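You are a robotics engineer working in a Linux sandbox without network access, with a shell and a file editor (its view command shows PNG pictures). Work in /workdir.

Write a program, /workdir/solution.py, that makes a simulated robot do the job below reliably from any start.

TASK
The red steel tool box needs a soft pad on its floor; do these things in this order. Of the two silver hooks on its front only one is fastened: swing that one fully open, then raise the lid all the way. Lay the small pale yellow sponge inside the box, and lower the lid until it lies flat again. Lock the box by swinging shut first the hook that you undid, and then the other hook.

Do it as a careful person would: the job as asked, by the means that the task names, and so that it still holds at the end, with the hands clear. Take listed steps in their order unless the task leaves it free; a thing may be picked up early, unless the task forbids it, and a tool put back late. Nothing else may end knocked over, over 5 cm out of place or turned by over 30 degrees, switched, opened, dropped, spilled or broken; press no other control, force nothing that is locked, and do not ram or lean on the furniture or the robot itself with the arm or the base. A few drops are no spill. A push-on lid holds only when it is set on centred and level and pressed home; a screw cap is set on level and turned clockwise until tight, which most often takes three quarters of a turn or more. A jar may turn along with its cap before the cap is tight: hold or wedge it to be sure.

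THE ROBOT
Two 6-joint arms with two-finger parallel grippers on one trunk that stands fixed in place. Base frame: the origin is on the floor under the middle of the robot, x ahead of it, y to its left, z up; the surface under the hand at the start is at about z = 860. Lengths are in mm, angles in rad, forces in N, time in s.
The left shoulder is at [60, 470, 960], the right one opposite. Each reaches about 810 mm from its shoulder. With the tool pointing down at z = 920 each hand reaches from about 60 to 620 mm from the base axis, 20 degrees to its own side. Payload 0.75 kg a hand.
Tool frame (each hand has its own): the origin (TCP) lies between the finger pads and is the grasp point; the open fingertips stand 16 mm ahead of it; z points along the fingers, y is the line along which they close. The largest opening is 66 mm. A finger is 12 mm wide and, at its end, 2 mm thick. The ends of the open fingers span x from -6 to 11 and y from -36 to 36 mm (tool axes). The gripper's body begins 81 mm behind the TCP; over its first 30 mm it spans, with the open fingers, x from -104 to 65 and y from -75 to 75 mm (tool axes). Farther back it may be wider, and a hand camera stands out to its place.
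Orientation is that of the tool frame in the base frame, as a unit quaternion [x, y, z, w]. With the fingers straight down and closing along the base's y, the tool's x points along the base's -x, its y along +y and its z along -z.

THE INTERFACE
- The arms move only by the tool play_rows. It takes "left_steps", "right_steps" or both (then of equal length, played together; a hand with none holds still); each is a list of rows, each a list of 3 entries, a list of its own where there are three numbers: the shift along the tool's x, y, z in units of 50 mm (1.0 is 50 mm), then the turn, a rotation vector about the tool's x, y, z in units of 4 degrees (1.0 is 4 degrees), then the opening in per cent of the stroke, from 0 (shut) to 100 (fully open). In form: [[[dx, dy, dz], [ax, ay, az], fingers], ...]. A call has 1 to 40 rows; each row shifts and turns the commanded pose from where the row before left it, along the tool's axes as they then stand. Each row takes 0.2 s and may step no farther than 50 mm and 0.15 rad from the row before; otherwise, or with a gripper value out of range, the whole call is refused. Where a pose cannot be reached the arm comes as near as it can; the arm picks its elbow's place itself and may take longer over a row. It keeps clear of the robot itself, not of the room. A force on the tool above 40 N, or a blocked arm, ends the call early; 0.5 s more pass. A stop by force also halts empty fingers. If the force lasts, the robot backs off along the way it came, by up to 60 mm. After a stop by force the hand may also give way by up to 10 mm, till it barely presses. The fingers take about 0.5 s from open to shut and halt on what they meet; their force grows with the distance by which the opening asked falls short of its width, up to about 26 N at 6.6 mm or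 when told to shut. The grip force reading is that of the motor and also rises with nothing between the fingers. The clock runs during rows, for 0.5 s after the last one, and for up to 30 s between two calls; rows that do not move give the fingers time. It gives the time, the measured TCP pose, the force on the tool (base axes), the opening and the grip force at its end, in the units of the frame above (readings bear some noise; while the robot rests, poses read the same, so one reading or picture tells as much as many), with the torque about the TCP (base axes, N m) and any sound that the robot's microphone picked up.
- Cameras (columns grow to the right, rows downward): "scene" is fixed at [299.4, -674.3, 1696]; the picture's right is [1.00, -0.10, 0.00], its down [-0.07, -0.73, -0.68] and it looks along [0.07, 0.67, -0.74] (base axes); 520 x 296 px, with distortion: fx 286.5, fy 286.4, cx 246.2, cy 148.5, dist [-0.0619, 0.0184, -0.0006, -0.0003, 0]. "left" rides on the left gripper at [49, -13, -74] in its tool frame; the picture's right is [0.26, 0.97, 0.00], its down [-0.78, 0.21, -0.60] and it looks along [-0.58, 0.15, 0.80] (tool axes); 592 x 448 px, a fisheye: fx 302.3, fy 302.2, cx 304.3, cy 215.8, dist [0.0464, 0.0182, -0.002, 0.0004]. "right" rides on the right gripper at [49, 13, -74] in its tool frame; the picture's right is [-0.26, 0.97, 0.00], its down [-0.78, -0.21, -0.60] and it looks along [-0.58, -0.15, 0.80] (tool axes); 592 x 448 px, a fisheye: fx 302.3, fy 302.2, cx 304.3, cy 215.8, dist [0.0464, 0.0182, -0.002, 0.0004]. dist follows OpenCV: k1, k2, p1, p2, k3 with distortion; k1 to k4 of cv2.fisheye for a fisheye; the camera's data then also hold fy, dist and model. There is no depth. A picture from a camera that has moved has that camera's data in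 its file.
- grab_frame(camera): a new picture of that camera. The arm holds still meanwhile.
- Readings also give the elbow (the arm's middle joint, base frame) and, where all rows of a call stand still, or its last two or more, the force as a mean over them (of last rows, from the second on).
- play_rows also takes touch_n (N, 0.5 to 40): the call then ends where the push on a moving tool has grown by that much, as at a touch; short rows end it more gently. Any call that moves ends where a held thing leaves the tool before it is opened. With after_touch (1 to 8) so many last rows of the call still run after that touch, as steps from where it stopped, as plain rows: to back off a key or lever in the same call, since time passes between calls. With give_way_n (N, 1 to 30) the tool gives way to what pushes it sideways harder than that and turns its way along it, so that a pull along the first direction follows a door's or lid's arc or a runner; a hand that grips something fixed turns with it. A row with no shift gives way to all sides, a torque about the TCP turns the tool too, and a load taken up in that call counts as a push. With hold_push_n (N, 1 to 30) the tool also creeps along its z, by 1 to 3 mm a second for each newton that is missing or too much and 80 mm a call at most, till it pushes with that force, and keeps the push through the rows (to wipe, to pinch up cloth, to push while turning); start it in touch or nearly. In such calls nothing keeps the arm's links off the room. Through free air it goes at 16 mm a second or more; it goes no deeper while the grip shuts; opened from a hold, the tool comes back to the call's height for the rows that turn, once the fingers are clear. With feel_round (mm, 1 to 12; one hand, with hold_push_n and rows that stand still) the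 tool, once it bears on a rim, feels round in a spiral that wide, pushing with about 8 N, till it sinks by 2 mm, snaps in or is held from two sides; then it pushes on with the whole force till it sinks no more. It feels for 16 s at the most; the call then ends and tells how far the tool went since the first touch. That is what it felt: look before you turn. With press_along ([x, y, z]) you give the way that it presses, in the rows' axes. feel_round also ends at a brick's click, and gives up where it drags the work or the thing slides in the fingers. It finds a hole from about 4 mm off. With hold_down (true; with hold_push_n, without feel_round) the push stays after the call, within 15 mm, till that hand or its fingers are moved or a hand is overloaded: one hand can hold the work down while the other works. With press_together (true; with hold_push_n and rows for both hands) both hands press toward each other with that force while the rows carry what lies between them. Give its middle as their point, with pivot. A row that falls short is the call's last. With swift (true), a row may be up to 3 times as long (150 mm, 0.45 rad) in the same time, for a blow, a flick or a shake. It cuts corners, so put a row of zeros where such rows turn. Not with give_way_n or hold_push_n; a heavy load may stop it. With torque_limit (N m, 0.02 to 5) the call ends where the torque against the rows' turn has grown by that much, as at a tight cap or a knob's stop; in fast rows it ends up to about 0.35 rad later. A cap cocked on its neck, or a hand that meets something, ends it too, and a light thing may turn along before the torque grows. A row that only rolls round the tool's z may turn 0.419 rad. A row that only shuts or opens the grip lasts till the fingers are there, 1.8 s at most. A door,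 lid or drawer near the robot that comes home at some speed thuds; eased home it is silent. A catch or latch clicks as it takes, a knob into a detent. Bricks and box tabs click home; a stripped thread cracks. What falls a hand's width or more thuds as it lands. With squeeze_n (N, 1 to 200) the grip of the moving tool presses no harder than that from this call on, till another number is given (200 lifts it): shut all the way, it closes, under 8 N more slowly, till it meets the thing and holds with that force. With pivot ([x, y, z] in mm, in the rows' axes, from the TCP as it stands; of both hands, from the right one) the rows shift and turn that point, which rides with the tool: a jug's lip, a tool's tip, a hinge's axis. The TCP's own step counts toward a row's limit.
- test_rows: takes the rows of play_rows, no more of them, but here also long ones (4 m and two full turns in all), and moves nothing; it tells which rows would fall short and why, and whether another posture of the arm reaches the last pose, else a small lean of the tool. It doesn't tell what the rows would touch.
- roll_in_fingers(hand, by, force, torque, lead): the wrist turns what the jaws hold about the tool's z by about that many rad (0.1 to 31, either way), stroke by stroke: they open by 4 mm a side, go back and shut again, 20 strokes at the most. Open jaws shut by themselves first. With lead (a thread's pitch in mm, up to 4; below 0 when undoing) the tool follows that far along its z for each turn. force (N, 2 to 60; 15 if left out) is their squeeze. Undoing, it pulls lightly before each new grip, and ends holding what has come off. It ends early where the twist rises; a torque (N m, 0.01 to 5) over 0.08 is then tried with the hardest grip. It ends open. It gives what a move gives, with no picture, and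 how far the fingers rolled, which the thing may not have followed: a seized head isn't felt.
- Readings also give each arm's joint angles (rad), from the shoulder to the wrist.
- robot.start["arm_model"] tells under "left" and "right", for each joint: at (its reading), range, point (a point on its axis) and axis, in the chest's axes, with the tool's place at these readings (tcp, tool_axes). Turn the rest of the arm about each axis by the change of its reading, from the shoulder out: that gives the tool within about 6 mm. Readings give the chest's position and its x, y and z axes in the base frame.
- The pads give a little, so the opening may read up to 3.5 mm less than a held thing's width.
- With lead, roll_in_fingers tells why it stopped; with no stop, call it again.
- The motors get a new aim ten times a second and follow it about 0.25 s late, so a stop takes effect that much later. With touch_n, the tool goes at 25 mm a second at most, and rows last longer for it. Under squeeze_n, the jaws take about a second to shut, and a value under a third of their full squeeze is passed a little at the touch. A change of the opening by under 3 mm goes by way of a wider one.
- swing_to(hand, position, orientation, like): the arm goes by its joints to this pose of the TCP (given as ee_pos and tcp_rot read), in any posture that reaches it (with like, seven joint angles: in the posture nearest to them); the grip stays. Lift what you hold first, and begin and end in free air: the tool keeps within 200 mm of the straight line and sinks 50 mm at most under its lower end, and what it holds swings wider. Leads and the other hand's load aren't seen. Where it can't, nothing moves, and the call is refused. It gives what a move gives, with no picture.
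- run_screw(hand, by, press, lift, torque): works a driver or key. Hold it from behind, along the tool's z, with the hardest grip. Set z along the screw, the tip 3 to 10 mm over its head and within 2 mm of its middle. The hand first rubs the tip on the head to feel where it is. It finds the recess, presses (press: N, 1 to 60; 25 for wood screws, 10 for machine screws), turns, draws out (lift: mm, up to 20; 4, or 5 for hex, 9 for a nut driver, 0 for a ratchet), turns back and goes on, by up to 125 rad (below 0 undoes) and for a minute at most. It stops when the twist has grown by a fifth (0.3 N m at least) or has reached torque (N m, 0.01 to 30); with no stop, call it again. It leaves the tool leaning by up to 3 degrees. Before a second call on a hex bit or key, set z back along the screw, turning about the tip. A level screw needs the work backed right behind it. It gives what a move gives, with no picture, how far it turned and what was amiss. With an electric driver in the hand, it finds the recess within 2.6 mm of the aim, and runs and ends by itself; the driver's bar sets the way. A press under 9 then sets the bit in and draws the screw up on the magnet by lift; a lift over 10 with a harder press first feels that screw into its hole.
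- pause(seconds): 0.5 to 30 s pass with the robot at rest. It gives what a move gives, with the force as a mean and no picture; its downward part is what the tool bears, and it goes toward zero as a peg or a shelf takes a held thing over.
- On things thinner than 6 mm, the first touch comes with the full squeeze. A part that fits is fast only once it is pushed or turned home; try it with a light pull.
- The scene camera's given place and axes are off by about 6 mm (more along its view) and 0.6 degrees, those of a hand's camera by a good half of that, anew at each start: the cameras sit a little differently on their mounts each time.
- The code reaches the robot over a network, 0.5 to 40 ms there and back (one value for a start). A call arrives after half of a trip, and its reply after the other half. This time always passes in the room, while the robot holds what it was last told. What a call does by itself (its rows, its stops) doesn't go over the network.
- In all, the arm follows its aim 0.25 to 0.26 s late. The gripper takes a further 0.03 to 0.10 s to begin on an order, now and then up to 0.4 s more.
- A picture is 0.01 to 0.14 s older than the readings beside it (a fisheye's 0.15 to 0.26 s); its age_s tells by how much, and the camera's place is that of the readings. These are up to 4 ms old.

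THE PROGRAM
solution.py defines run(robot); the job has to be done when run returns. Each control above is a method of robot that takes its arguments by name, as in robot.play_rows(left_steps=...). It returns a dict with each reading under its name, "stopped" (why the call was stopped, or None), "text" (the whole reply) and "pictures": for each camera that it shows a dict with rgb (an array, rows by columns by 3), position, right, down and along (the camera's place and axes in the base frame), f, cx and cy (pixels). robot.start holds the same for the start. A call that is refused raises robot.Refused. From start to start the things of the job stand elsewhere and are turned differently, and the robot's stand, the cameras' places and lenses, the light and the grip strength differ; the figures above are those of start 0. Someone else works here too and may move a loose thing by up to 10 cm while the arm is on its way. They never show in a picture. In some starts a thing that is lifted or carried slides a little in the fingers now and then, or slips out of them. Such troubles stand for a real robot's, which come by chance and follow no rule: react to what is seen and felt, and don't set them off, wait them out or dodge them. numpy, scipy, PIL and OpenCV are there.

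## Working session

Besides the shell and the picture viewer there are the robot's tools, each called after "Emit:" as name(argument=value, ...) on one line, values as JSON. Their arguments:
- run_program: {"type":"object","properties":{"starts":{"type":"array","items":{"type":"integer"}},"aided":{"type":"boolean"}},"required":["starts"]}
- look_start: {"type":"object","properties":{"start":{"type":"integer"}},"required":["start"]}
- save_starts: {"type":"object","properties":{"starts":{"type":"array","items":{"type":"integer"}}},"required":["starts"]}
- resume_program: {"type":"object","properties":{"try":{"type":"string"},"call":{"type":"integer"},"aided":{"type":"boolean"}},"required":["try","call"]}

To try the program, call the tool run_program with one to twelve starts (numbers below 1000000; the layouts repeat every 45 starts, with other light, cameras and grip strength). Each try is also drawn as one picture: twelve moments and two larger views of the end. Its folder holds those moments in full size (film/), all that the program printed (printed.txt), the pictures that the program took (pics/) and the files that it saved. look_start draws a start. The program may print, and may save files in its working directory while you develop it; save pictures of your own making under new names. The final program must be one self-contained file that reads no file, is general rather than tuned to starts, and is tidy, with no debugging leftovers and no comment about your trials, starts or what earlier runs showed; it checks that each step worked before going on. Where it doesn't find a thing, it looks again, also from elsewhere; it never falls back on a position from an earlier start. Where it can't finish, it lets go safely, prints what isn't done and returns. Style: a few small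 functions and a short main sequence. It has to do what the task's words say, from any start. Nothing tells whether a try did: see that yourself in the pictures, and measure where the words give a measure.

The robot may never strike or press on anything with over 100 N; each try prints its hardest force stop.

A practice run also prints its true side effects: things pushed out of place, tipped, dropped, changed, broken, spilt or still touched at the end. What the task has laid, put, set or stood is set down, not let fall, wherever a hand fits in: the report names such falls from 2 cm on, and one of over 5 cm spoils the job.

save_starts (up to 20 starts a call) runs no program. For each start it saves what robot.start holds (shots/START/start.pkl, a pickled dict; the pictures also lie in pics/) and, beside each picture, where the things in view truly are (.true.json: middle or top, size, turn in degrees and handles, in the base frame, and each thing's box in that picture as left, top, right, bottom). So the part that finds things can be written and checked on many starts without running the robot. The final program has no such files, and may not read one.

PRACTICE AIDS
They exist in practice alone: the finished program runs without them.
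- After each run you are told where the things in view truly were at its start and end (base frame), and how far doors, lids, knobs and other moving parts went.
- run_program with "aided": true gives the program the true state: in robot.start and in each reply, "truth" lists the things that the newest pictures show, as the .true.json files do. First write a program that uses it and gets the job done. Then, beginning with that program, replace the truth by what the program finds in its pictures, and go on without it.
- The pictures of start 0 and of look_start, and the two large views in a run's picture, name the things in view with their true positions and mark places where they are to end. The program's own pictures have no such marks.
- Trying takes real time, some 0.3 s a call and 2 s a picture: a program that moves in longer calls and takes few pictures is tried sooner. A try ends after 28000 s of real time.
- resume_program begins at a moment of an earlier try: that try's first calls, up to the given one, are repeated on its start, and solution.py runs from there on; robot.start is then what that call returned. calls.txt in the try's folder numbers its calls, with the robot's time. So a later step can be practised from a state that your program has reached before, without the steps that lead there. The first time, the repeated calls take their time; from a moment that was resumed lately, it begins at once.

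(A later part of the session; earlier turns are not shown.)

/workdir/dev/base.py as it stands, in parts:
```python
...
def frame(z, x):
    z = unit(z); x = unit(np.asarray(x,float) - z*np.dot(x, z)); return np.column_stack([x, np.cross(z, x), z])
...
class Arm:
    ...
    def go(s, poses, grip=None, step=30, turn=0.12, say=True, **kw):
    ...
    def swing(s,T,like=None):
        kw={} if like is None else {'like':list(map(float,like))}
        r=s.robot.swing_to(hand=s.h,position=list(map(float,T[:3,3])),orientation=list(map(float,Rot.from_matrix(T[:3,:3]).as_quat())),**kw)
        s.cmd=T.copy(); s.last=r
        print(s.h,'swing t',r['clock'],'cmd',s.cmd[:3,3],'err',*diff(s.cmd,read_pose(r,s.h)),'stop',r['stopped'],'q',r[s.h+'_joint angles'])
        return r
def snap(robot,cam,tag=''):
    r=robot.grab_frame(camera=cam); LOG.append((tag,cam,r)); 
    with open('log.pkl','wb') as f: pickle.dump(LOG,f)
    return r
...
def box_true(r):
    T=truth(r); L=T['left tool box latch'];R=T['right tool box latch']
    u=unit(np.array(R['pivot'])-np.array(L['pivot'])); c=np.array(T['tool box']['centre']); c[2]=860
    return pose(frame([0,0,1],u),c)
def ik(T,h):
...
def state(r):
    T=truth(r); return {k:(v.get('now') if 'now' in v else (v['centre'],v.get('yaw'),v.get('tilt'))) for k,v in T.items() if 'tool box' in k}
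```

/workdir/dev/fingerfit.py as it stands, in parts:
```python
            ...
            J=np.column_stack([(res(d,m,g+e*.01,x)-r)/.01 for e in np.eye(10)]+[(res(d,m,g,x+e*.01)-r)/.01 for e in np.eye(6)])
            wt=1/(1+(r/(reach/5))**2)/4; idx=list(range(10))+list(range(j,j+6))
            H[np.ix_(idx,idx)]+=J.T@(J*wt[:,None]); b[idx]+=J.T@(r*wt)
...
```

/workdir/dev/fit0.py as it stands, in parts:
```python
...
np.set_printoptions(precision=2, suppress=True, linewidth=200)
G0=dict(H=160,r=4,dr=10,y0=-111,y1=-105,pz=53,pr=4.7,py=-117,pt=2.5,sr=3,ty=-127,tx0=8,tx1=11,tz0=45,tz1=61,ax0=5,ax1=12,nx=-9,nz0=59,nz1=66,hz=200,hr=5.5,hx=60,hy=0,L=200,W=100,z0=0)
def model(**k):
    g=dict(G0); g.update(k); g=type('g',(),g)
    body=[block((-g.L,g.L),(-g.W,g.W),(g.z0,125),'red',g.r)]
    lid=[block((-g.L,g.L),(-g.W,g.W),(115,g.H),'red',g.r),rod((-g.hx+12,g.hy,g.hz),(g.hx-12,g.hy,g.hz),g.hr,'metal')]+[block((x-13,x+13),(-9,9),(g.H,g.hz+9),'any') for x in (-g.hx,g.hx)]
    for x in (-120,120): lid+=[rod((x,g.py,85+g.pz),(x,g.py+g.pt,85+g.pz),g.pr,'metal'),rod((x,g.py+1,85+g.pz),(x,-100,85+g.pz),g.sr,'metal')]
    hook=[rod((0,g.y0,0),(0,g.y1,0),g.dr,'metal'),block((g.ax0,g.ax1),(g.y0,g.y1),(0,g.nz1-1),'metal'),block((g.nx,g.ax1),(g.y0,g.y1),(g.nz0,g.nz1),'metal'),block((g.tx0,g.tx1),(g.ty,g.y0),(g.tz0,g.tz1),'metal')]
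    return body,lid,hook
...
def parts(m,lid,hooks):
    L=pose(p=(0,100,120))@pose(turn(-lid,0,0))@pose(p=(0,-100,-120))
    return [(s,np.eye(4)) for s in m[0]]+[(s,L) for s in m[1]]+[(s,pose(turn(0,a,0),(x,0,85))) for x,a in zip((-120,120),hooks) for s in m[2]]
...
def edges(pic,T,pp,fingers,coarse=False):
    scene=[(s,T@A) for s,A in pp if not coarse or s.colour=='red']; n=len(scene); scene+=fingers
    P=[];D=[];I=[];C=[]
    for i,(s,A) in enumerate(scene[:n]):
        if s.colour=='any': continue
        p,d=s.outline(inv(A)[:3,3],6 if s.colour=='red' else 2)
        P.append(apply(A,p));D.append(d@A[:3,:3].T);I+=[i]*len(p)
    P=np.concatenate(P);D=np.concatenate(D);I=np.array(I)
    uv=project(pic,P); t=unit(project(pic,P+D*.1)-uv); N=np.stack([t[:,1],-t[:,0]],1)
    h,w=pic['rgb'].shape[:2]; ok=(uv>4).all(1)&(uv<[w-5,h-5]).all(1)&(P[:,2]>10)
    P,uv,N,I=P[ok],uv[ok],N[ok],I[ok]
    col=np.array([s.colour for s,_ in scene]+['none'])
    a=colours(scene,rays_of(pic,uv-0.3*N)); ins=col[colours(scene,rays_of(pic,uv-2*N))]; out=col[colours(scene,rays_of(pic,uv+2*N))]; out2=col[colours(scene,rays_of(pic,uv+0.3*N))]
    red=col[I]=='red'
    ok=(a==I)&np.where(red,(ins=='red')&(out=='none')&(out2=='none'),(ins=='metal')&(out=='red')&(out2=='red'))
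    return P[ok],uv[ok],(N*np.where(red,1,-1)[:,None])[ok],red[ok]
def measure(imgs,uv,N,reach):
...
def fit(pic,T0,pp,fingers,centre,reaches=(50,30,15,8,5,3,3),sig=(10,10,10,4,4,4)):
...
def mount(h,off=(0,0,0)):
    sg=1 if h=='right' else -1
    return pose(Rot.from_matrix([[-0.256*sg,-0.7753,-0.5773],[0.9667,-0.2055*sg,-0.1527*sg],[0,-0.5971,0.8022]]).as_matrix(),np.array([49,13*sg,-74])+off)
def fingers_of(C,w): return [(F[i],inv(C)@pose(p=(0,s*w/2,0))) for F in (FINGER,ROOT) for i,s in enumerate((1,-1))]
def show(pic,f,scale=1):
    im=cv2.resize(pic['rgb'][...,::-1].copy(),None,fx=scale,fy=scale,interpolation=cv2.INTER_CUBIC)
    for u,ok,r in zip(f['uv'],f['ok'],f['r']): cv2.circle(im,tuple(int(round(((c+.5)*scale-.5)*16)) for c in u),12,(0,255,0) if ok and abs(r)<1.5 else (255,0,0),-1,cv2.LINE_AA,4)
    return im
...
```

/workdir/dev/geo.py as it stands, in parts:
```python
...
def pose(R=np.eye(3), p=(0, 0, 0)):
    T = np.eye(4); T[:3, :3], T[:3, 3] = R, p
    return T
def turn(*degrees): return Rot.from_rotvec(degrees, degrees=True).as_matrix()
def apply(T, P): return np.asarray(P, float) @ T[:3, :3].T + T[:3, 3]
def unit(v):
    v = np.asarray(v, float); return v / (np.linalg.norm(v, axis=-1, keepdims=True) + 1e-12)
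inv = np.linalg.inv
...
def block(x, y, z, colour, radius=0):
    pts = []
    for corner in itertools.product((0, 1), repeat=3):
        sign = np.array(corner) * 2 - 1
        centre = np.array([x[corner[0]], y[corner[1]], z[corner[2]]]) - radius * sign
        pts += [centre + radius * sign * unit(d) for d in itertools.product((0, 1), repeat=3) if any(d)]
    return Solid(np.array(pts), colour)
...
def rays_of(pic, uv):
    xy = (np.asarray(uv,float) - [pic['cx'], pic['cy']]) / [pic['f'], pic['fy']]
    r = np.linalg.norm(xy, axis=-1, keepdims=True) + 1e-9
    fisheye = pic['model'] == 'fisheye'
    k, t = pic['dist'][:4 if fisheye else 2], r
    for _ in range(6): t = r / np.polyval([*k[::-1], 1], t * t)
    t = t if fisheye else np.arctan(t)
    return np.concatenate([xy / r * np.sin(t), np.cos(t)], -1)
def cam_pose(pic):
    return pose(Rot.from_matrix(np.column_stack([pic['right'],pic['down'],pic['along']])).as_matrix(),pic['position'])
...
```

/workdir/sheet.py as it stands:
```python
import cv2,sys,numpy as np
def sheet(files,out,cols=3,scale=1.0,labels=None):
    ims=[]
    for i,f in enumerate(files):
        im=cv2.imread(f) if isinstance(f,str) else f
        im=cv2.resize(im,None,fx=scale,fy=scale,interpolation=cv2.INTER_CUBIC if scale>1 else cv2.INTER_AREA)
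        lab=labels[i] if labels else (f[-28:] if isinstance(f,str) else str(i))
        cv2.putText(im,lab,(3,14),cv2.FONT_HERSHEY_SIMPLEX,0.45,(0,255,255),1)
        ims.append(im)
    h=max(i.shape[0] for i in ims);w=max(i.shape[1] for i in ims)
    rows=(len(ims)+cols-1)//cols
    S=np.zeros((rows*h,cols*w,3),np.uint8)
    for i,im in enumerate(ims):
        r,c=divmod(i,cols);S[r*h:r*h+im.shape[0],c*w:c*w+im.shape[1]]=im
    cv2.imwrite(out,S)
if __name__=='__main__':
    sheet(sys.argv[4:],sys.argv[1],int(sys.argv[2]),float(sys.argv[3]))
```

```bash
cd /workdir; sed -i "s/    return P\[ok\],uv\[ok\],(N\*np.where(red,1,-1)\[:,None\])\[ok\],red\[ok\]/    edges.I=I[ok]\n    return P[ok],uv[ok],(N*np.where(red,1,-1)[:,None])[ok],red[ok]/" dev/fit0.py
cat > dev/dims2.py <<'E'
from fit0 import *
import json
fits=pickle.load(open('/tmp/fits.pkl','rb'))
OFF={'left':np.array([-0.29,-1.23,-2.04]),'right':np.array([-0.98,1.88,-1.47])}
views=[[pic,T,fingers_of(mount(h,OFF[h]),0 if i==9 else 66)] for i,h,pic,T in fits]
g=dict(G0); g.update(H=165,r=5,dr=12,nx=-5,pz=55,pr=5.5,ty=-126,nz1=68,hr=5)
for s in range(50):
    st=pickle.load(open(f'/workdir/shots/{s}/start.pkl','rb')); B=box_true({'truth':json.load(open(f'/workdir/shots/{s}/pics/000_scene.true.json'))})
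    for h in ('left','right'):
        if st[h+'_ee_pos'][2]>1200 and B[1,0]<0:
            pic=st['pictures'][h]; C=mount(h); F=fingers_of(C,56)+fingers_of(C,76)
            T,f=fit(pic,inv(cam_pose(pic))@B,parts(model(**g),0,(0,60)),F,inv(C)[:3,3]); views.append([pic,T,F])
print(len(views))
keys=[k for k in g if k not in ('L','W','z0','hx')]
def dist(pic,T,pp,goal,I):
    r=np.zeros(len(I))
    for i in set(I):
        s,A=pp[i]; A=T@A; eye=inv(A)[:3,3]
        n=-s.planes[(s.planes[:,:3]@eye+s.planes[:,3]).argmax(),:3]; a=unit(np.cross(n,[.3,.5,.8])); V=s.points-eye
        ring=apply(A,s.points[ConvexHull(V@np.column_stack([a,np.cross(n,a)])/(V@n)[:,None]).vertices])
        Nn=unit(np.cross(ring,np.roll(ring,-1,0))); r[I==i]=-(rays_of(pic,goal[I==i])@Nn.T).min(1)*302
    return r
for it in range(8):
    pp=parts(model(**g),0,(0,60)); pps=[parts(model(**{**g,k:g[k]+0.05}),0,(0,60)) for k in keys]
    H=np.eye(len(keys))*0.3; b=np.zeros(len(keys)); al=[]
    for v in views:
        pic,T,F=v; T,f=fit(pic,T,pp,F,np.array([0,0,100.]),reaches=(8,5,4),sig=(30,30,30,10,10,10)); v[1]=T; I=edges.I[f['ok']]; goal=f['goal'][f['ok']]
        r=dist(pic,T,pp,goal,I); al+=list(r)
        Jg=np.column_stack([(dist(pic,T,q,goal,I)-r)/.05 for q in pps]); Jp=np.column_stack([(dist(pic,pose(turn(*e[3:]),e[:3])@T,pp,goal,I)-r)/.01 for e in np.eye(6)*.01])
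        w=np.sqrt(1/(1+(r/(2 if it<3 else 0.8))**2)); Jg*=w[:,None]; Jp*=w[:,None]; r=r*w
        Q=np.linalg.qr(Jp)[0]; Jg-=Q@(Q.T@Jg); r=r-Q@(Q.T@r); H+=Jg.T@Jg; b+=Jg.T@r
    d=-np.linalg.solve(H,b)
    for k,x in zip(keys,np.clip(d,-2,2)): g[k]+=x
    g['pt']=max(g['pt'],1)
    print(np.median(np.abs(al)).round(3),{k:round(float(v),1) for k,v in g.items()},flush=True)
print(dict(zip(keys,np.sqrt(np.diag(inv(H))).round(2).tolist())))
pickle.dump((g,views),open('/tmp/dims.pkl','wb'))
pp=parts(model(**g),0,(0,60)); ims=[]
for j in (2,3,5,15,18,20):
    pic,T,F=views[j]; T,f=fit(pic,T,pp,F,np.array([0,0,100.]),reaches=(4,)); ims.append(show(pic,f))
sheet(ims,'/tmp/a.png',3,1)
E
cd dev; time python3 dims2.py
```

```text
36
0.373 {'H': 166.9, 'r': 5.9, 'dr': 12.0, 'y0': -109.6, 'y1': -104.1, 'pz': 55.4, 'pr': 5.7, 'py': -116.1, 'pt': 2.2, 'sr': 3.0, 'ty': -125.0, 'tx0': 7.8, 'tx1': 11.2, 'tz0': 44.0, 'tz1': 62.8, 'ax0': 5.3, 'ax1': 12.7, 'nx': -5.8, 'nz0': 59.7, 'nz1': 68.2, 'hz': 200.4, 'hr': 4.3, 'hx': 60.0, 'hy': -0.2, 'L': 200.0, 'W': 100.0, 'z0': 0.0}
0.238 {'H': 167.7, 'r': 6.3, 'dr': 12.0, 'y0': -109.1, 'y1': -103.6, 'pz': 55.7, 'pr': 5.8, 'py': -115.7, 'pt': 2.0, 'sr': 3.1, 'ty': -124.9, 'tx0': 7.6, 'tx1': 11.2, 'tz0': 44.0, 'tz1': 63.2, 'ax0': 5.4, 'ax1': 12.9, 'nx': -7.8, 'nz0': 60.2, 'nz1': 68.5, 'hz': 201.1, 'hr': 4.3, 'hx': 60.0, 'hy': -0.2, 'L': 200.0, 'W': 100.0, 'z0': 0.0}
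0.217 {'H': 168.1, 'r': 6.6, 'dr': 12.0, 'y0': -108.9, 'y1': -103.4, 'pz': 55.9, 'pr': 5.8, 'py': -115.4, 'pt': 1.8, 'sr': 3.2, 'ty': -124.7, 'tx0': 7.5, 'tx1': 11.2, 'tz0': 44.0, 'tz1': 63.2, 'ax0': 5.5, 'ax1': 13.0, 'nx': -9.8, 'nz0': 60.5, 'nz1': 68.5, 'hz': 201.5, 'hr': 4.3, 'hx': 60.0, 'hy': -0.3, 'L': 200.0, 'W': 100.0, 'z0': 0.0}
0.217 {'H': 168.4, 'r': 6.8, 'dr': 12.0, 'y0': -108.8, 'y1': -103.2, 'pz': 55.9, 'pr': 5.8, 'py': -115.3, 'pt': 1.8, 'sr': 3.2, 'ty': -124.7, 'tx0': 7.5, 'tx1': 11.2, 'tz0': 44.0, 'tz1': 63.2, 'ax0': 5.6, 'ax1': 13.1, 'nx': -11.0, 'nz0': 60.5, 'nz1': 68.5, 'hz': 201.6, 'hr': 4.3, 'hx': 60.0, 'hy': -0.2, 'L': 200.0, 'W': 100.0, 'z0': 0.0}
0.212 {'H': 168.6, 'r': 7.0, 'dr': 12.0, 'y0': -108.7, 'y1': -103.1, 'pz': 55.9, 'pr': 5.8, 'py': -115.3, 'pt': 1.8, 'sr': 3.3, 'ty': -124.7, 'tx0': 7.5, 'tx1': 11.2, 'tz0': 44.0, 'tz1': 63.2, 'ax0': 5.6, 'ax1': 13.1, 'nx': -11.6, 'nz0': 60.5, 'nz1': 68.4, 'hz': 201.6, 'hr': 4.3, 'hx': 60.0, 'hy': -0.1, 'L': 200.0, 'W': 100.0, 'z0': 0.0}
0.209 {'H': 168.7, 'r': 7.2, 'dr': 12.1, 'y0': -108.6, 'y1': -103.1, 'pz': 55.8, 'pr': 5.8, 'py': -115.2, 'pt': 1.7, 'sr': 3.3, 'ty': -124.6, 'tx0': 7.5, 'tx1': 11.2, 'tz0': 44.0, 'tz1': 63.2, 'ax0': 5.6, 'ax1': 13.1, 'nx': -11.8, 'nz0': 60.5, 'nz1': 68.4, 'hz': 201.5, 'hr': 4.3, 'hx': 60.0, 'hy': 0.1, 'L': 200.0, 'W': 100.0, 'z0': 0.0}
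0.207 {'H': 168.9, 'r': 7.3, 'dr': 12.1, 'y0': -108.6, 'y1': -103.0, 'pz': 55.8, 'pr': 5.8, 'py': -115.2, 'pt': 1.7, 'sr': 3.3, 'ty': -124.6, 'tx0': 7.5, 'tx1': 11.1, 'tz0': 43.9, 'tz1': 63.2, 'ax0': 5.6, 'ax1': 13.1, 'nx': -11.8, 'nz0': 60.5, 'nz1': 68.3, 'hz': 201.4, 'hr': 4.3, 'hx': 60.0, 'hy': 0.2, 'L': 200.0, 'W': 100.0, 'z0': 0.0}
0.206 {'H': 168.9, 'r': 7.4, 'dr': 12.1, 'y0': -108.6, 'y1': -103.0, 'pz': 55.8, 'pr': 5.8, 'py': -115.1, 'pt': 1.7, 'sr': 3.3, 'ty': -124.6, 'tx0': 7.5, 'tx1': 11.1, 'tz0': 43.9, 'tz1': 63.1, 'ax0': 5.6, 'ax1': 13.1, 'nx': -11.9, 'nz0': 60.5, 'nz1': 68.3, 'hz': 201.4, 'hr': 4.3, 'hx': 60.0, 'hy': 0.2, 'L': 200.0, 'W': 100.0, 'z0': 0.0}
{'H': 0.13, 'r': 0.18, 'dr': 0.05, 'y0': 0.08, 'y1': 0.09, 'pz': 0.12, 'pr': 0.05, 'py': 0.12, 'pt': 0.14, 'sr': 0.06, 'ty': 0.16, 'tx0': 0.21, 'tx1': 0.15, 'tz0': 0.11, 'tz1': 0.13, 'ax0': 0.08, 'ax1': 0.06, 'nx': 0.07, 'nz0': 0.09, 'nz1': 0.09, 'hz': 0.72, 'hr': 0.07, 'hy': 0.75}
real	1m1.223s
user	1m0.453s
sys	0m0.756s
```

View /tmp/a.png

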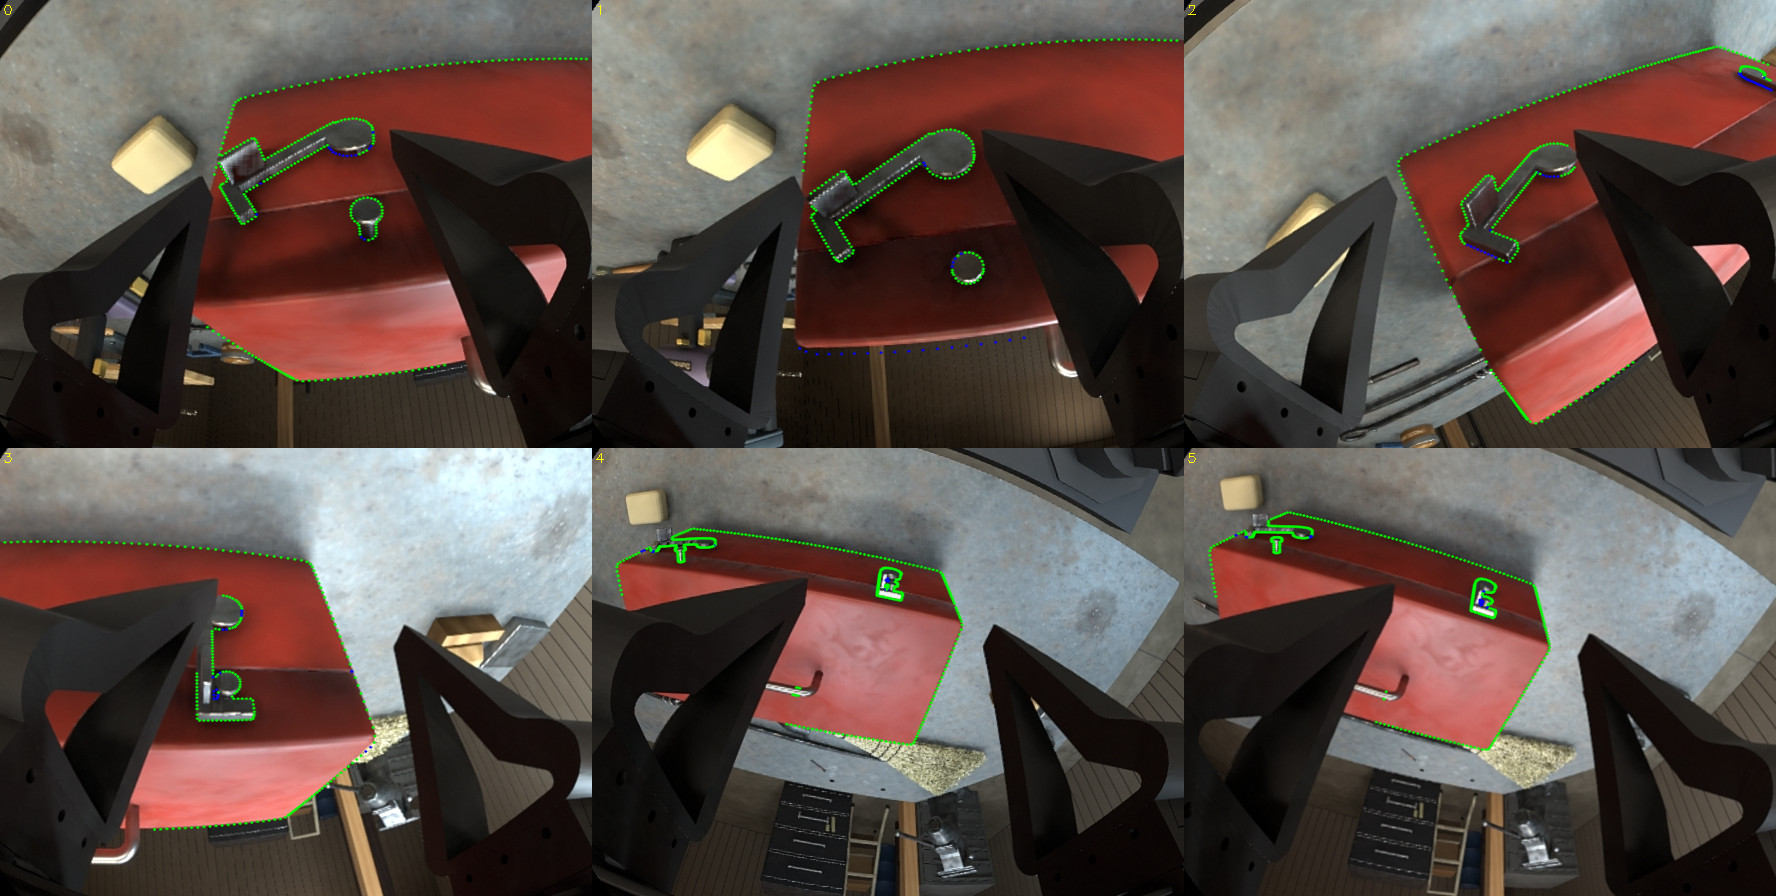

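```bash
cd /workdir; python3 - <<'E'
s=open('dev/fit0.py').read()
s=s.replace("L=200,W=100,z0=0)","L=200,W=100,z0=0,rl=4,Ll=200,Wl=100)").replace("lid=[block((-g.L,g.L),(-g.W,g.W),(115,g.H),'red',g.r)","lid=[block((-g.Ll,g.Ll),(-g.Wl,g.Wl),(115,g.H),'red',g.rl)")
s=s.replace("L=pose(p=(0,100,120))@pose(turn(-lid,0,0))@pose(p=(0,-100,-120))","L=pose(p=(0,102,120))@pose(turn(-lid,0,0))@pose(p=(0,-102,-120))")
open('dev/fit0.py','w').write(s)
s=open('dev/dims2.py').read()
s=s.replace("g.update(H=165,r=5,dr=12,nx=-5,pz=55,pr=5.5,ty=-126,nz1=68,hr=5)","g.update(pickle.load(open('/tmp/dims.pkl','rb'))[0]); g.update(H=165,r=4,rl=4)").replace("('L','W','z0','hx')","('L','hx')").replace("range(8)","range(10)").replace("g['pt']=max(g['pt'],1)","g['pt']=max(g['pt'],1);g['r']=max(g['r'],1);g['rl']=max(g['rl'],1)")
open('dev/dims2.py','w').write(s)
s=open('dev/base.py').read()
s=s.replace("return pose(frame([0,0,1],u),c)","return pose(frame([0,0,1],u),c-2*np.cross([0,0,1],u))")
open('dev/base.py','w').write(s)
E
cd dev; python3 dims2.py | tail -3
```

```text
0.172 {'H': 166.4, 'r': 9.2, 'dr': 12.1, 'y0': -109.4, 'y1': -103.6, 'pz': 55.7, 'pr': 5.9, 'py': -115.4, 'pt': 1.8, 'sr': 3.3, 'ty': -125.1, 'tx0': 7.5, 'tx1': 11.0, 'tz0': 43.9, 'tz1': 63.2, 'ax0': 5.7, 'ax1': 13.0, 'nx': -12.0, 'nz0': 60.6, 'nz1': 68.4, 'hz': 200.5, 'hr': 4.3, 'hx': 60.0, 'hy': 0.4, 'L': 200.0, 'W': 101.3, 'z0': -2.5, 'rl': 4.8, 'Ll': 200.1, 'Wl': 98.9}
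0.172 {'H': 166.4, 'r': 9.2, 'dr': 12.1, 'y0': -109.4, 'y1': -103.6, 'pz': 55.7, 'pr': 5.9, 'py': -115.4, 'pt': 1.8, 'sr': 3.3, 'ty': -125.1, 'tx0': 7.5, 'tx1': 11.0, 'tz0': 43.9, 'tz1': 63.2, 'ax0': 5.7, 'ax1': 13.0, 'nx': -12.0, 'nz0': 60.6, 'nz1': 68.4, 'hz': 200.4, 'hr': 4.3, 'hx': 60.0, 'hy': 0.4, 'L': 200.0, 'W': 101.3, 'z0': -2.5, 'rl': 4.8, 'Ll': 200.1, 'Wl': 98.9}
{'H': 0.16, 'r': 0.3, 'dr': 0.05, 'y0': 0.1, 'y1': 0.1, 'pz': 0.13, 'pr': 0.05, 'py': 0.12, 'pt': 0.14, 'sr': 0.06, 'ty': 0.17, 'tx0': 0.2, 'tx1': 0.15, 'tz0': 0.11, 'tz1': 0.14, 'ax0': 0.08, 'ax1': 0.06, 'nx': 0.08, 'nz0': 0.09, 'nz1': 0.09, 'hz': 0.74, 'hr': 0.07, 'hy': 0.75, 'W': 0.16, 'z0': 0.23, 'rl': 0.28, 'Ll': 0.1, 'Wl': 0.14}
```

```bash
cd /workdir; sed -i "s/g.update(H=165,r=4,rl=4)/g.update(H=165,r=5,rl=4,W=100,Wl=100,Ll=200,z0=0)/; s/('L','hx')/('L','hx','W','Wl','Ll','z0')/; s/range(10)/range(6)/" dev/dims2.py; cd dev; python3 dims2.py | tail -2
```

```text
0.202 {'H': 168.6, 'r': 8.1, 'dr': 12.0, 'y0': -108.4, 'y1': -102.9, 'pz': 55.9, 'pr': 5.9, 'py': -115.1, 'pt': 1.7, 'sr': 3.4, 'ty': -124.4, 'tx0': 7.5, 'tx1': 11.0, 'tz0': 44.0, 'tz1': 63.2, 'ax0': 5.5, 'ax1': 13.0, 'nx': -12.0, 'nz0': 60.6, 'nz1': 68.4, 'hz': 201.7, 'hr': 4.3, 'hx': 60.0, 'hy': 0.1, 'L': 200.0, 'W': 100.0, 'z0': 0.0, 'rl': 6.5, 'Ll': 200.0, 'Wl': 100.0}
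{'H': 0.13, 'r': 0.21, 'dr': 0.05, 'y0': 0.08, 'y1': 0.09, 'pz': 0.12, 'pr': 0.05, 'py': 0.12, 'pt': 0.14, 'sr': 0.06, 'ty': 0.17, 'tx0': 0.2, 'tx1': 0.15, 'tz0': 0.11, 'tz1': 0.13, 'ax0': 0.08, 'ax1': 0.06, 'nx': 0.08, 'nz0': 0.09, 'nz1': 0.09, 'hz': 0.72, 'hr': 0.07, 'hy': 0.75, 'rl': 0.18}
```

```bash
cd /workdir
python3 - <<'E'
s=open('/workdir/dev/fit0.py').read()
a=s.index('G0=dict('); b=s.index('\n',a)
s=s[:a]+"G0=dict(H=167,r=7,dr=12,y0=-109,y1=-103.2,pz=55.8,pr=5.9,py=-115.2,pt=1.8,sr=3.3,ty=-124.8,tx0=7.5,tx1=11,tz0=44,tz1=63.2,ax0=5.6,ax1=13,nx=-12,nz0=60.6,nz1=68.4,hz=200.5,hr=4.3,hx=60,hy=0,L=200,W=100,z0=0,rl=5.5,Ll=200,Wl=100)"+s[b:]
open('/workdir/dev/fit0.py','w').write(s)
E
cat > dev/mk.sh <<'E'
cd /workdir; (cat dev/base.py dev/geo.py; sed -n '/^G0=/,/^if __name__/p' dev/fit0.py | head -n -1; cat dev/$1) > solution.py
E
cat > dev/e3.py <<'E'
def run(robot):
    B=box_true(robot.start)
    R=Arm(robot,'right'); L=Arm(robot,'left')
    def at(p,z,x): return B@pose(frame(z,x),p)
    def see(tag=''): 
        r=snap(robot,'scene',tag); print(tag,state(r)); return r
    z=[0.5,-0.15,-1]; x=[-1,0,0]
    R.swing(at([-20,0,260],z,x))
    R.go(at([0,0,204],z,x),step=10); snap(robot,'right')
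    R.go([R.cmd]*6,grip=0); see()
    P=R.cmd.copy()
    for d in ([-20,0,0],[-40,0,0],[-80,0,0],[-100,30,0],[-100,70,0],[-50,35,0],[0,0,0]):
        R.go(pose(P[:3,:3],P[:3,3]+d),step=5); see()
    for a in (10,25,0):
        R.go(pose(turn(0,0,a)@P[:3,:3],P[:3,3]),turn=0.04); see()
    for d in ([-20,0,8],[-60,0,8],[-100,0,8]):
        R.go(pose(P[:3,:3],P[:3,3]+d),step=5); see()
    R.go([R.cmd]*4,grip=100)
    R.go(pose(R.cmd[:3,:3],R.cmd[:3,3]+[0,0,80])); see()
E
sh dev/mk.sh e3.py; sed -i 's/^        if r\[.stopped.\]: s.cmd=M; print(r\[.text.\])/        if r["stopped"]: s.cmd=M/' dev/base.py;  sh dev/mk.sh e3.py
```

```text
(no output)
```

Emit:
run_program(starts=[1], aided=true)

```text
start 1: the program ran to its end; ended at 37 s after 34 calls; force stops 0; side effects: toolbox was pushed out of place; picture: runs/007_start1/film.png
truly, at the start (base frame, mm): left tool box latch middle [579.0, -197.0, 974.0], turned to 0.0 degrees (shut 0.0, open 60.0); tool box lid middle [458.0, -96.0, 1017.0], turned to -0.0 degrees (shut 0.0, open 105.0); waxing sponge middle [350.0, -370.0, 874.0]; tool box middle [456.0, -96.0, 922.0], turned 97.0 degrees; right tool box latch middle [546.0, 64.0, 955.0], turned to 60.0 degrees (shut 0.0, open 60.0); steel bench block middle [530.0, 470.0, 870.0], turned -97.0 degrees; wooden vee block middle [515.0, 330.0, 876.0], turned -86.0 degrees; drill chuck middle [527.0, -531.0, 1058.0], turned to 0.0 degrees (shut 0.0, open 360.0)
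truly, at the end (base frame, mm): left tool box latch middle [496.0, -190.0, 974.0], turned to 0.1 degrees (shut 0.0, open 60.0); tool box lid middle [369.0, -98.0, 1017.0], turned to -0.0 degrees (shut 0.0, open 105.0); waxing sponge middle [350.0, -370.0, 874.0]; tool box middle [367.0, -99.0, 922.0], turned 101.0 degrees; right tool box latch middle [446.0, 68.0, 955.0], turned to 60.0 degrees (shut 0.0, open 60.0); steel bench block middle [530.0, 470.0, 870.0], turned -97.0 degrees; wooden vee block middle [515.0, 330.0, 876.0], turned -86.0 degrees
truly, parts that move: left tool box latch turns from 0 (shut) to 60 (open) degrees: 0 at the start, 0 to 0.1 on the way, 0.1 at the end; tool box lid turns from 0 (shut) to 105 (open) degrees: -0 at the start, -0 to -0 on the way, -0 at the end; right tool box latch turns from 0 (shut) to 60 (open) degrees: 60 at the start, 60 to 60 on the way, 60 at the end; drill chuck turns from 0 (shut) to 360 (open) degrees: 0 at the start, 0 to 0 on the way, 0 at the end
: 0.0, 'tool box lid': -0.0, 'tool box': ([443.0, -88.0, 922.0], 104.0, 0), 'right tool box latch': 60.0}
right t 23.3 cmd [ 457.98  -95.75 1064.  ] err [ -7.08   4.55 -12.4 ] [-0.61  2.81 -1.76] F [-24.5, -10.3, -7.4] w 6.4 32.8 stop None q [0.628, 0.485, 0.0, 0.977, 0.4, 1.428, -1.243]  []
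 {'left tool box latch': 0.1, 'tool box lid': -0.0, 'tool box': ([448.0, -91.0, 922.0], 105.0, 0), 'right tool box latch': 60.0}
right t 25.2 cmd [ 457.98  -95.75 1064.  ] err [ -0.88  -1.35 -12.8 ] [-1.24  2.54 -3.75] F [-23.1, -12.8, -6.8] w 11.2 32.5 stop None q [0.593, 0.588, 0.0, 0.806, 0.45, 1.597, -1.452]  []
 {'left tool box latch': 0.1, 'tool box lid': -0.0, 'tool box': ([456.0, -96.0, 922.0], 108.0, 0), 'right tool box latch': 60.0}
right t 28.0 cmd [ 457.98  -95.75 1064.  ] err [  0.72  -1.35 -13.2 ] [-1.23 -0.14  3.  ] F [17.2, 8.5, 12.8] w 7.0 32.9 stop None q [0.634, 0.443, 0.0, 1.047, 0.339, 1.337, -1.182]  []
 {'left tool box latch': 0.1, 'tool box lid': -0.0, 'tool box': ([456.0, -96.0, 922.0], 108.0, 0), 'right tool box latch': 60.0}
right t 29.6 cmd [ 437.98  -95.75 1072.  ] err [  8.62  -4.55 -21.1 ] [-1.76  0.29  1.39] F [25.8, 12.3, 8.6] w 6.5 33.6 stop None q [0.649, 0.393, 0.0, 1.124, 0.323, 1.307, -1.141]  []
 {'left tool box latch': 0.1, 'tool box lid': -0.0, 'tool box': ([444.0, -99.0, 922.0], 105.0, 0), 'right tool box latch': 60.0}
right t 31.8 cmd [ 397.98  -95.75 1072.  ] err [ 12.22  -5.75 -21.2 ] [-1.69  1.23 -1.14] F [24.0, 11.9, 6.1] w 6.0 33.0 stop None q [0.698, 0.279, 0.0, 1.295, 0.307, 1.236, -1.061]  []
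 {'left tool box latch': 0.1, 'tool box lid': -0.0, 'tool box': ([408.0, -100.0, 922.0], 101.0, 0), 'right tool box latch': 60.0}
right t 34.0 cmd [ 357.98  -95.75 1072.  ] err [ 11.22  -4.25 -21.3 ] [-1.85  1.18 -0.99] F [21.7, 12.3, 5.1] w 6.0 32.4 stop None q [0.766, 0.176, 0.0, 1.44, 0.286, 1.178, -1.007]  []
 {'left tool box latch': 0.1, 'tool box lid': -0.0, 'tool box': ([367.0, -99.0, 922.0], 101.0, 0), 'right tool box latch': 60.0}
right t 35.7 cmd [ 357.98  -95.75 1072.  ] err [  2.92  -0.35 -18.8 ] [-1.74  1.14 -0.08] F [8.5, 6.6, -0.6] w 65.8 0.1 stop None q [0.784, 0.168, 0.0, 1.445, 0.286, 1.18, -1.007]  []
right t 36.9 cmd [ 357.98  -95.75 1152.  ] err [-0.78 -1.35 -9.3 ] [-0.54  0.51  0.18] F [-12.4, -12.5, -11.6] w 65.8 0.1 stop None q [0.785, 0.175, 0.0, 1.141, 0.274, 1.443, -0.929]  []
 {'left tool box latch': 0.1, 'tool box lid': -0.0, 'tool box': ([367.0, -99.0, 922.0], 101.0, 0), 'right tool box latch': 60.0}
```

```bash
cd /workdir; sed -e "s/'left tool box latch'/L/; s/'tool box lid'/lid/; s/'right tool box latch'/R/" runs/007_start1/printed.txt | cut -c1-170 | head -20
```

```text
right swing t 2.2 cmd [ 460.49 -115.59 1120.  ] err [ 0.01 -0.01 -3.3 ] [-0.43  0.32 -0.03] stop None q [0.602, 0.44, 0.0, 0.831, 0.335, 1.536, -1.082]
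right t 3.9 cmd [ 457.98  -95.75 1064.  ] err [  1.42  -0.45 -10.6 ] [-0.72  1.1  -0.27] F [10.6, 6.4, 8.0] w 65.9 0.0 stop None q [0.635, 0.442, 0.0, 1.042, 0.337, 1.335
right t 6.1 cmd [ 457.98  -95.75 1064.  ] err [  0.92  -0.25 -11.1 ] [-0.72  1.4  -0.79] F [-0.4, -0.1, 0.8] w 6.6 32.6 stop None q [0.635, 0.442, 0.0, 1.044, 0.335, 1.33
 {L: 0.0, lid: -0.0, 'tool box': ([457.0, -96.0, 922.0], 97.0, 0), R: 60.0}
right t 7.5 cmd [ 437.98  -95.75 1064.  ] err [ 11.82  -3.75 -11.2 ] [-0.53  0.69 -1.62] F [26.6, 14.3, 12.5] w 6.5 32.4 stop None q [0.646, 0.389, 0.0, 1.129, 0.326, 1.2
 {L: 0.0, lid: -0.0, 'tool box': ([448.0, -99.0, 922.0], 97.0, 0), R: 60.0}
right t 8.8 cmd [ 417.98  -95.75 1064.  ] err [ 12.92  -4.55 -11.1 ] [-0.94  0.51 -1.35] F [24.3, 11.2, 11.1] w 6.4 33.3 stop None q [0.67, 0.33, 0.0, 1.218, 0.318, 1.251
 {L: 0.0, lid: -0.0, 'tool box': ([429.0, -100.0, 922.0], 99.0, 0), R: 60.0}
right t 11.0 cmd [ 377.98  -95.75 1064.  ] err [ 12.52  -4.35 -11.2 ] [-0.95  0.66 -1.31] F [20.9, 10.9, 9.8] w 6.5 32.8 stop None q [0.73, 0.218, 0.0, 1.381, 0.302, 1.18
 {L: 0.0, lid: -0.0, 'tool box': ([388.0, -100.0, 922.0], 98.0, 0), R: 60.0}
right t 13.2 cmd [ 357.98  -65.75 1064.  ] err [  8.42 -10.75 -11.1 ] [-1.78  0.57 -1.22] F [-9.9, -18.3, -3.7] w 6.5 32.5 stop None q [0.813, 0.222, 0.0, 1.372, 0.26, 1.
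 {L: 0.0, lid: -0.0, 'tool box': ([364.0, -77.0, 922.0], 99.0, 0), R: 60.0}
right t 15.3 cmd [ 357.98  -25.75 1064.  ] err [  5.22  -8.55 -11.5 ] [-1.51  0.64 -0.69] F [-14.4, -24.2, -4.2] w 6.5 33.2 stop None q [0.88, 0.33, 0.0, 1.215, 0.237, 1.
 {L: 0.0, lid: -0.0, 'tool box': ([361.0, -35.0, 922.0], 99.0, 0), R: 60.0}
right t 18.5 cmd [ 407.98  -60.75 1064.  ] err [-11.58   6.45 -11.9 ] [-0.76  1.49  1.24] F [-21.2, -12.7, -4.6] w 6.4 33.1 stop None q [0.784, 0.367, 0.0, 1.164, 0.304, 
 {L: 0.0, lid: -0.0, 'tool box': ([394.0, -55.0, 922.0], 102.0, 0), R: 60.0}
right t 21.7 cmd [ 457.98  -95.75 1064.  ] err [-12.88   8.05 -12.  ] [-0.54  1.46  1.83] F [-25.1, -10.2, -5.5] w 6.5 32.9 stop None q [0.66, 0.426, 0.0, 1.072, 0.347, 1
 {L: 0.0, lid: -0.0, 'tool box': ([443.0, -88.0, 922.0], 104.0, 0), R: 60.0}
right t 23.3 cmd [ 457.98  -95.75 1064.  ] err [ -7.08   4.55 -12.4 ] [-0.61  2.81 -1.76] F [-24.5, -10.3, -7.4] w 6.4 32.8 stop None q [0.628, 0.485, 0.0, 0.977, 0.4, 1.
 {L: 0.1, lid: -0.0, 'tool box': ([448.0, -91.0, 922.0], 105.0, 0), R: 60.0}
```

```bash
cd /workdir
cat > dev/e4.py <<'E'
def run(robot):
    rng=np.random.default_rng(int(robot.start['pictures']['scene']['position'][0]*10)%1000)
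    D=[]
    for h in ('right','left'):
        A=Arm(robot,h); sg=1 if h=='right' else -1
        for p,z in (([330,-250,1150],[0.3,0.2,-1]),([480,-130,1170],[0.8,0.5,-1]),([560,-200,1200],[1,0.3,-0.3]),([280,-420,1000],[0,0,-1])):
            T=pose(frame(np.array(z)*[1,sg,1],[-1,0,-0.2]),np.array(p)*[1,sg,1])
            r=A.swing(T); D.append((h,A.cmd.copy(),r,'swing'))
            for k in range(16):
                s=rng.choice([3,8,25])
                Q=pose(Rot.from_rotvec(rng.normal(size=3)*s*0.002).as_matrix()@A.cmd[:3,:3],A.cmd[:3,3]+rng.normal(size=3)*s*0.6+0.15*(T[:3,3]-A.cmd[:3,3]))
                q,d=ik(Q,h)
                if d>590 or q[5]>2.1: continue
                r=A.go(Q,step=8,say=False); D.append((h,A.cmd.copy(),r,'go'))
        A.swing(pose(frame([0,0,-1],[-1,0,0]),[300,-470*sg,1160]))
    pickle.dump(D,open('fr.pkl','wb'))
E
sh dev/mk.sh e4.py
```

```text
(no output)
```

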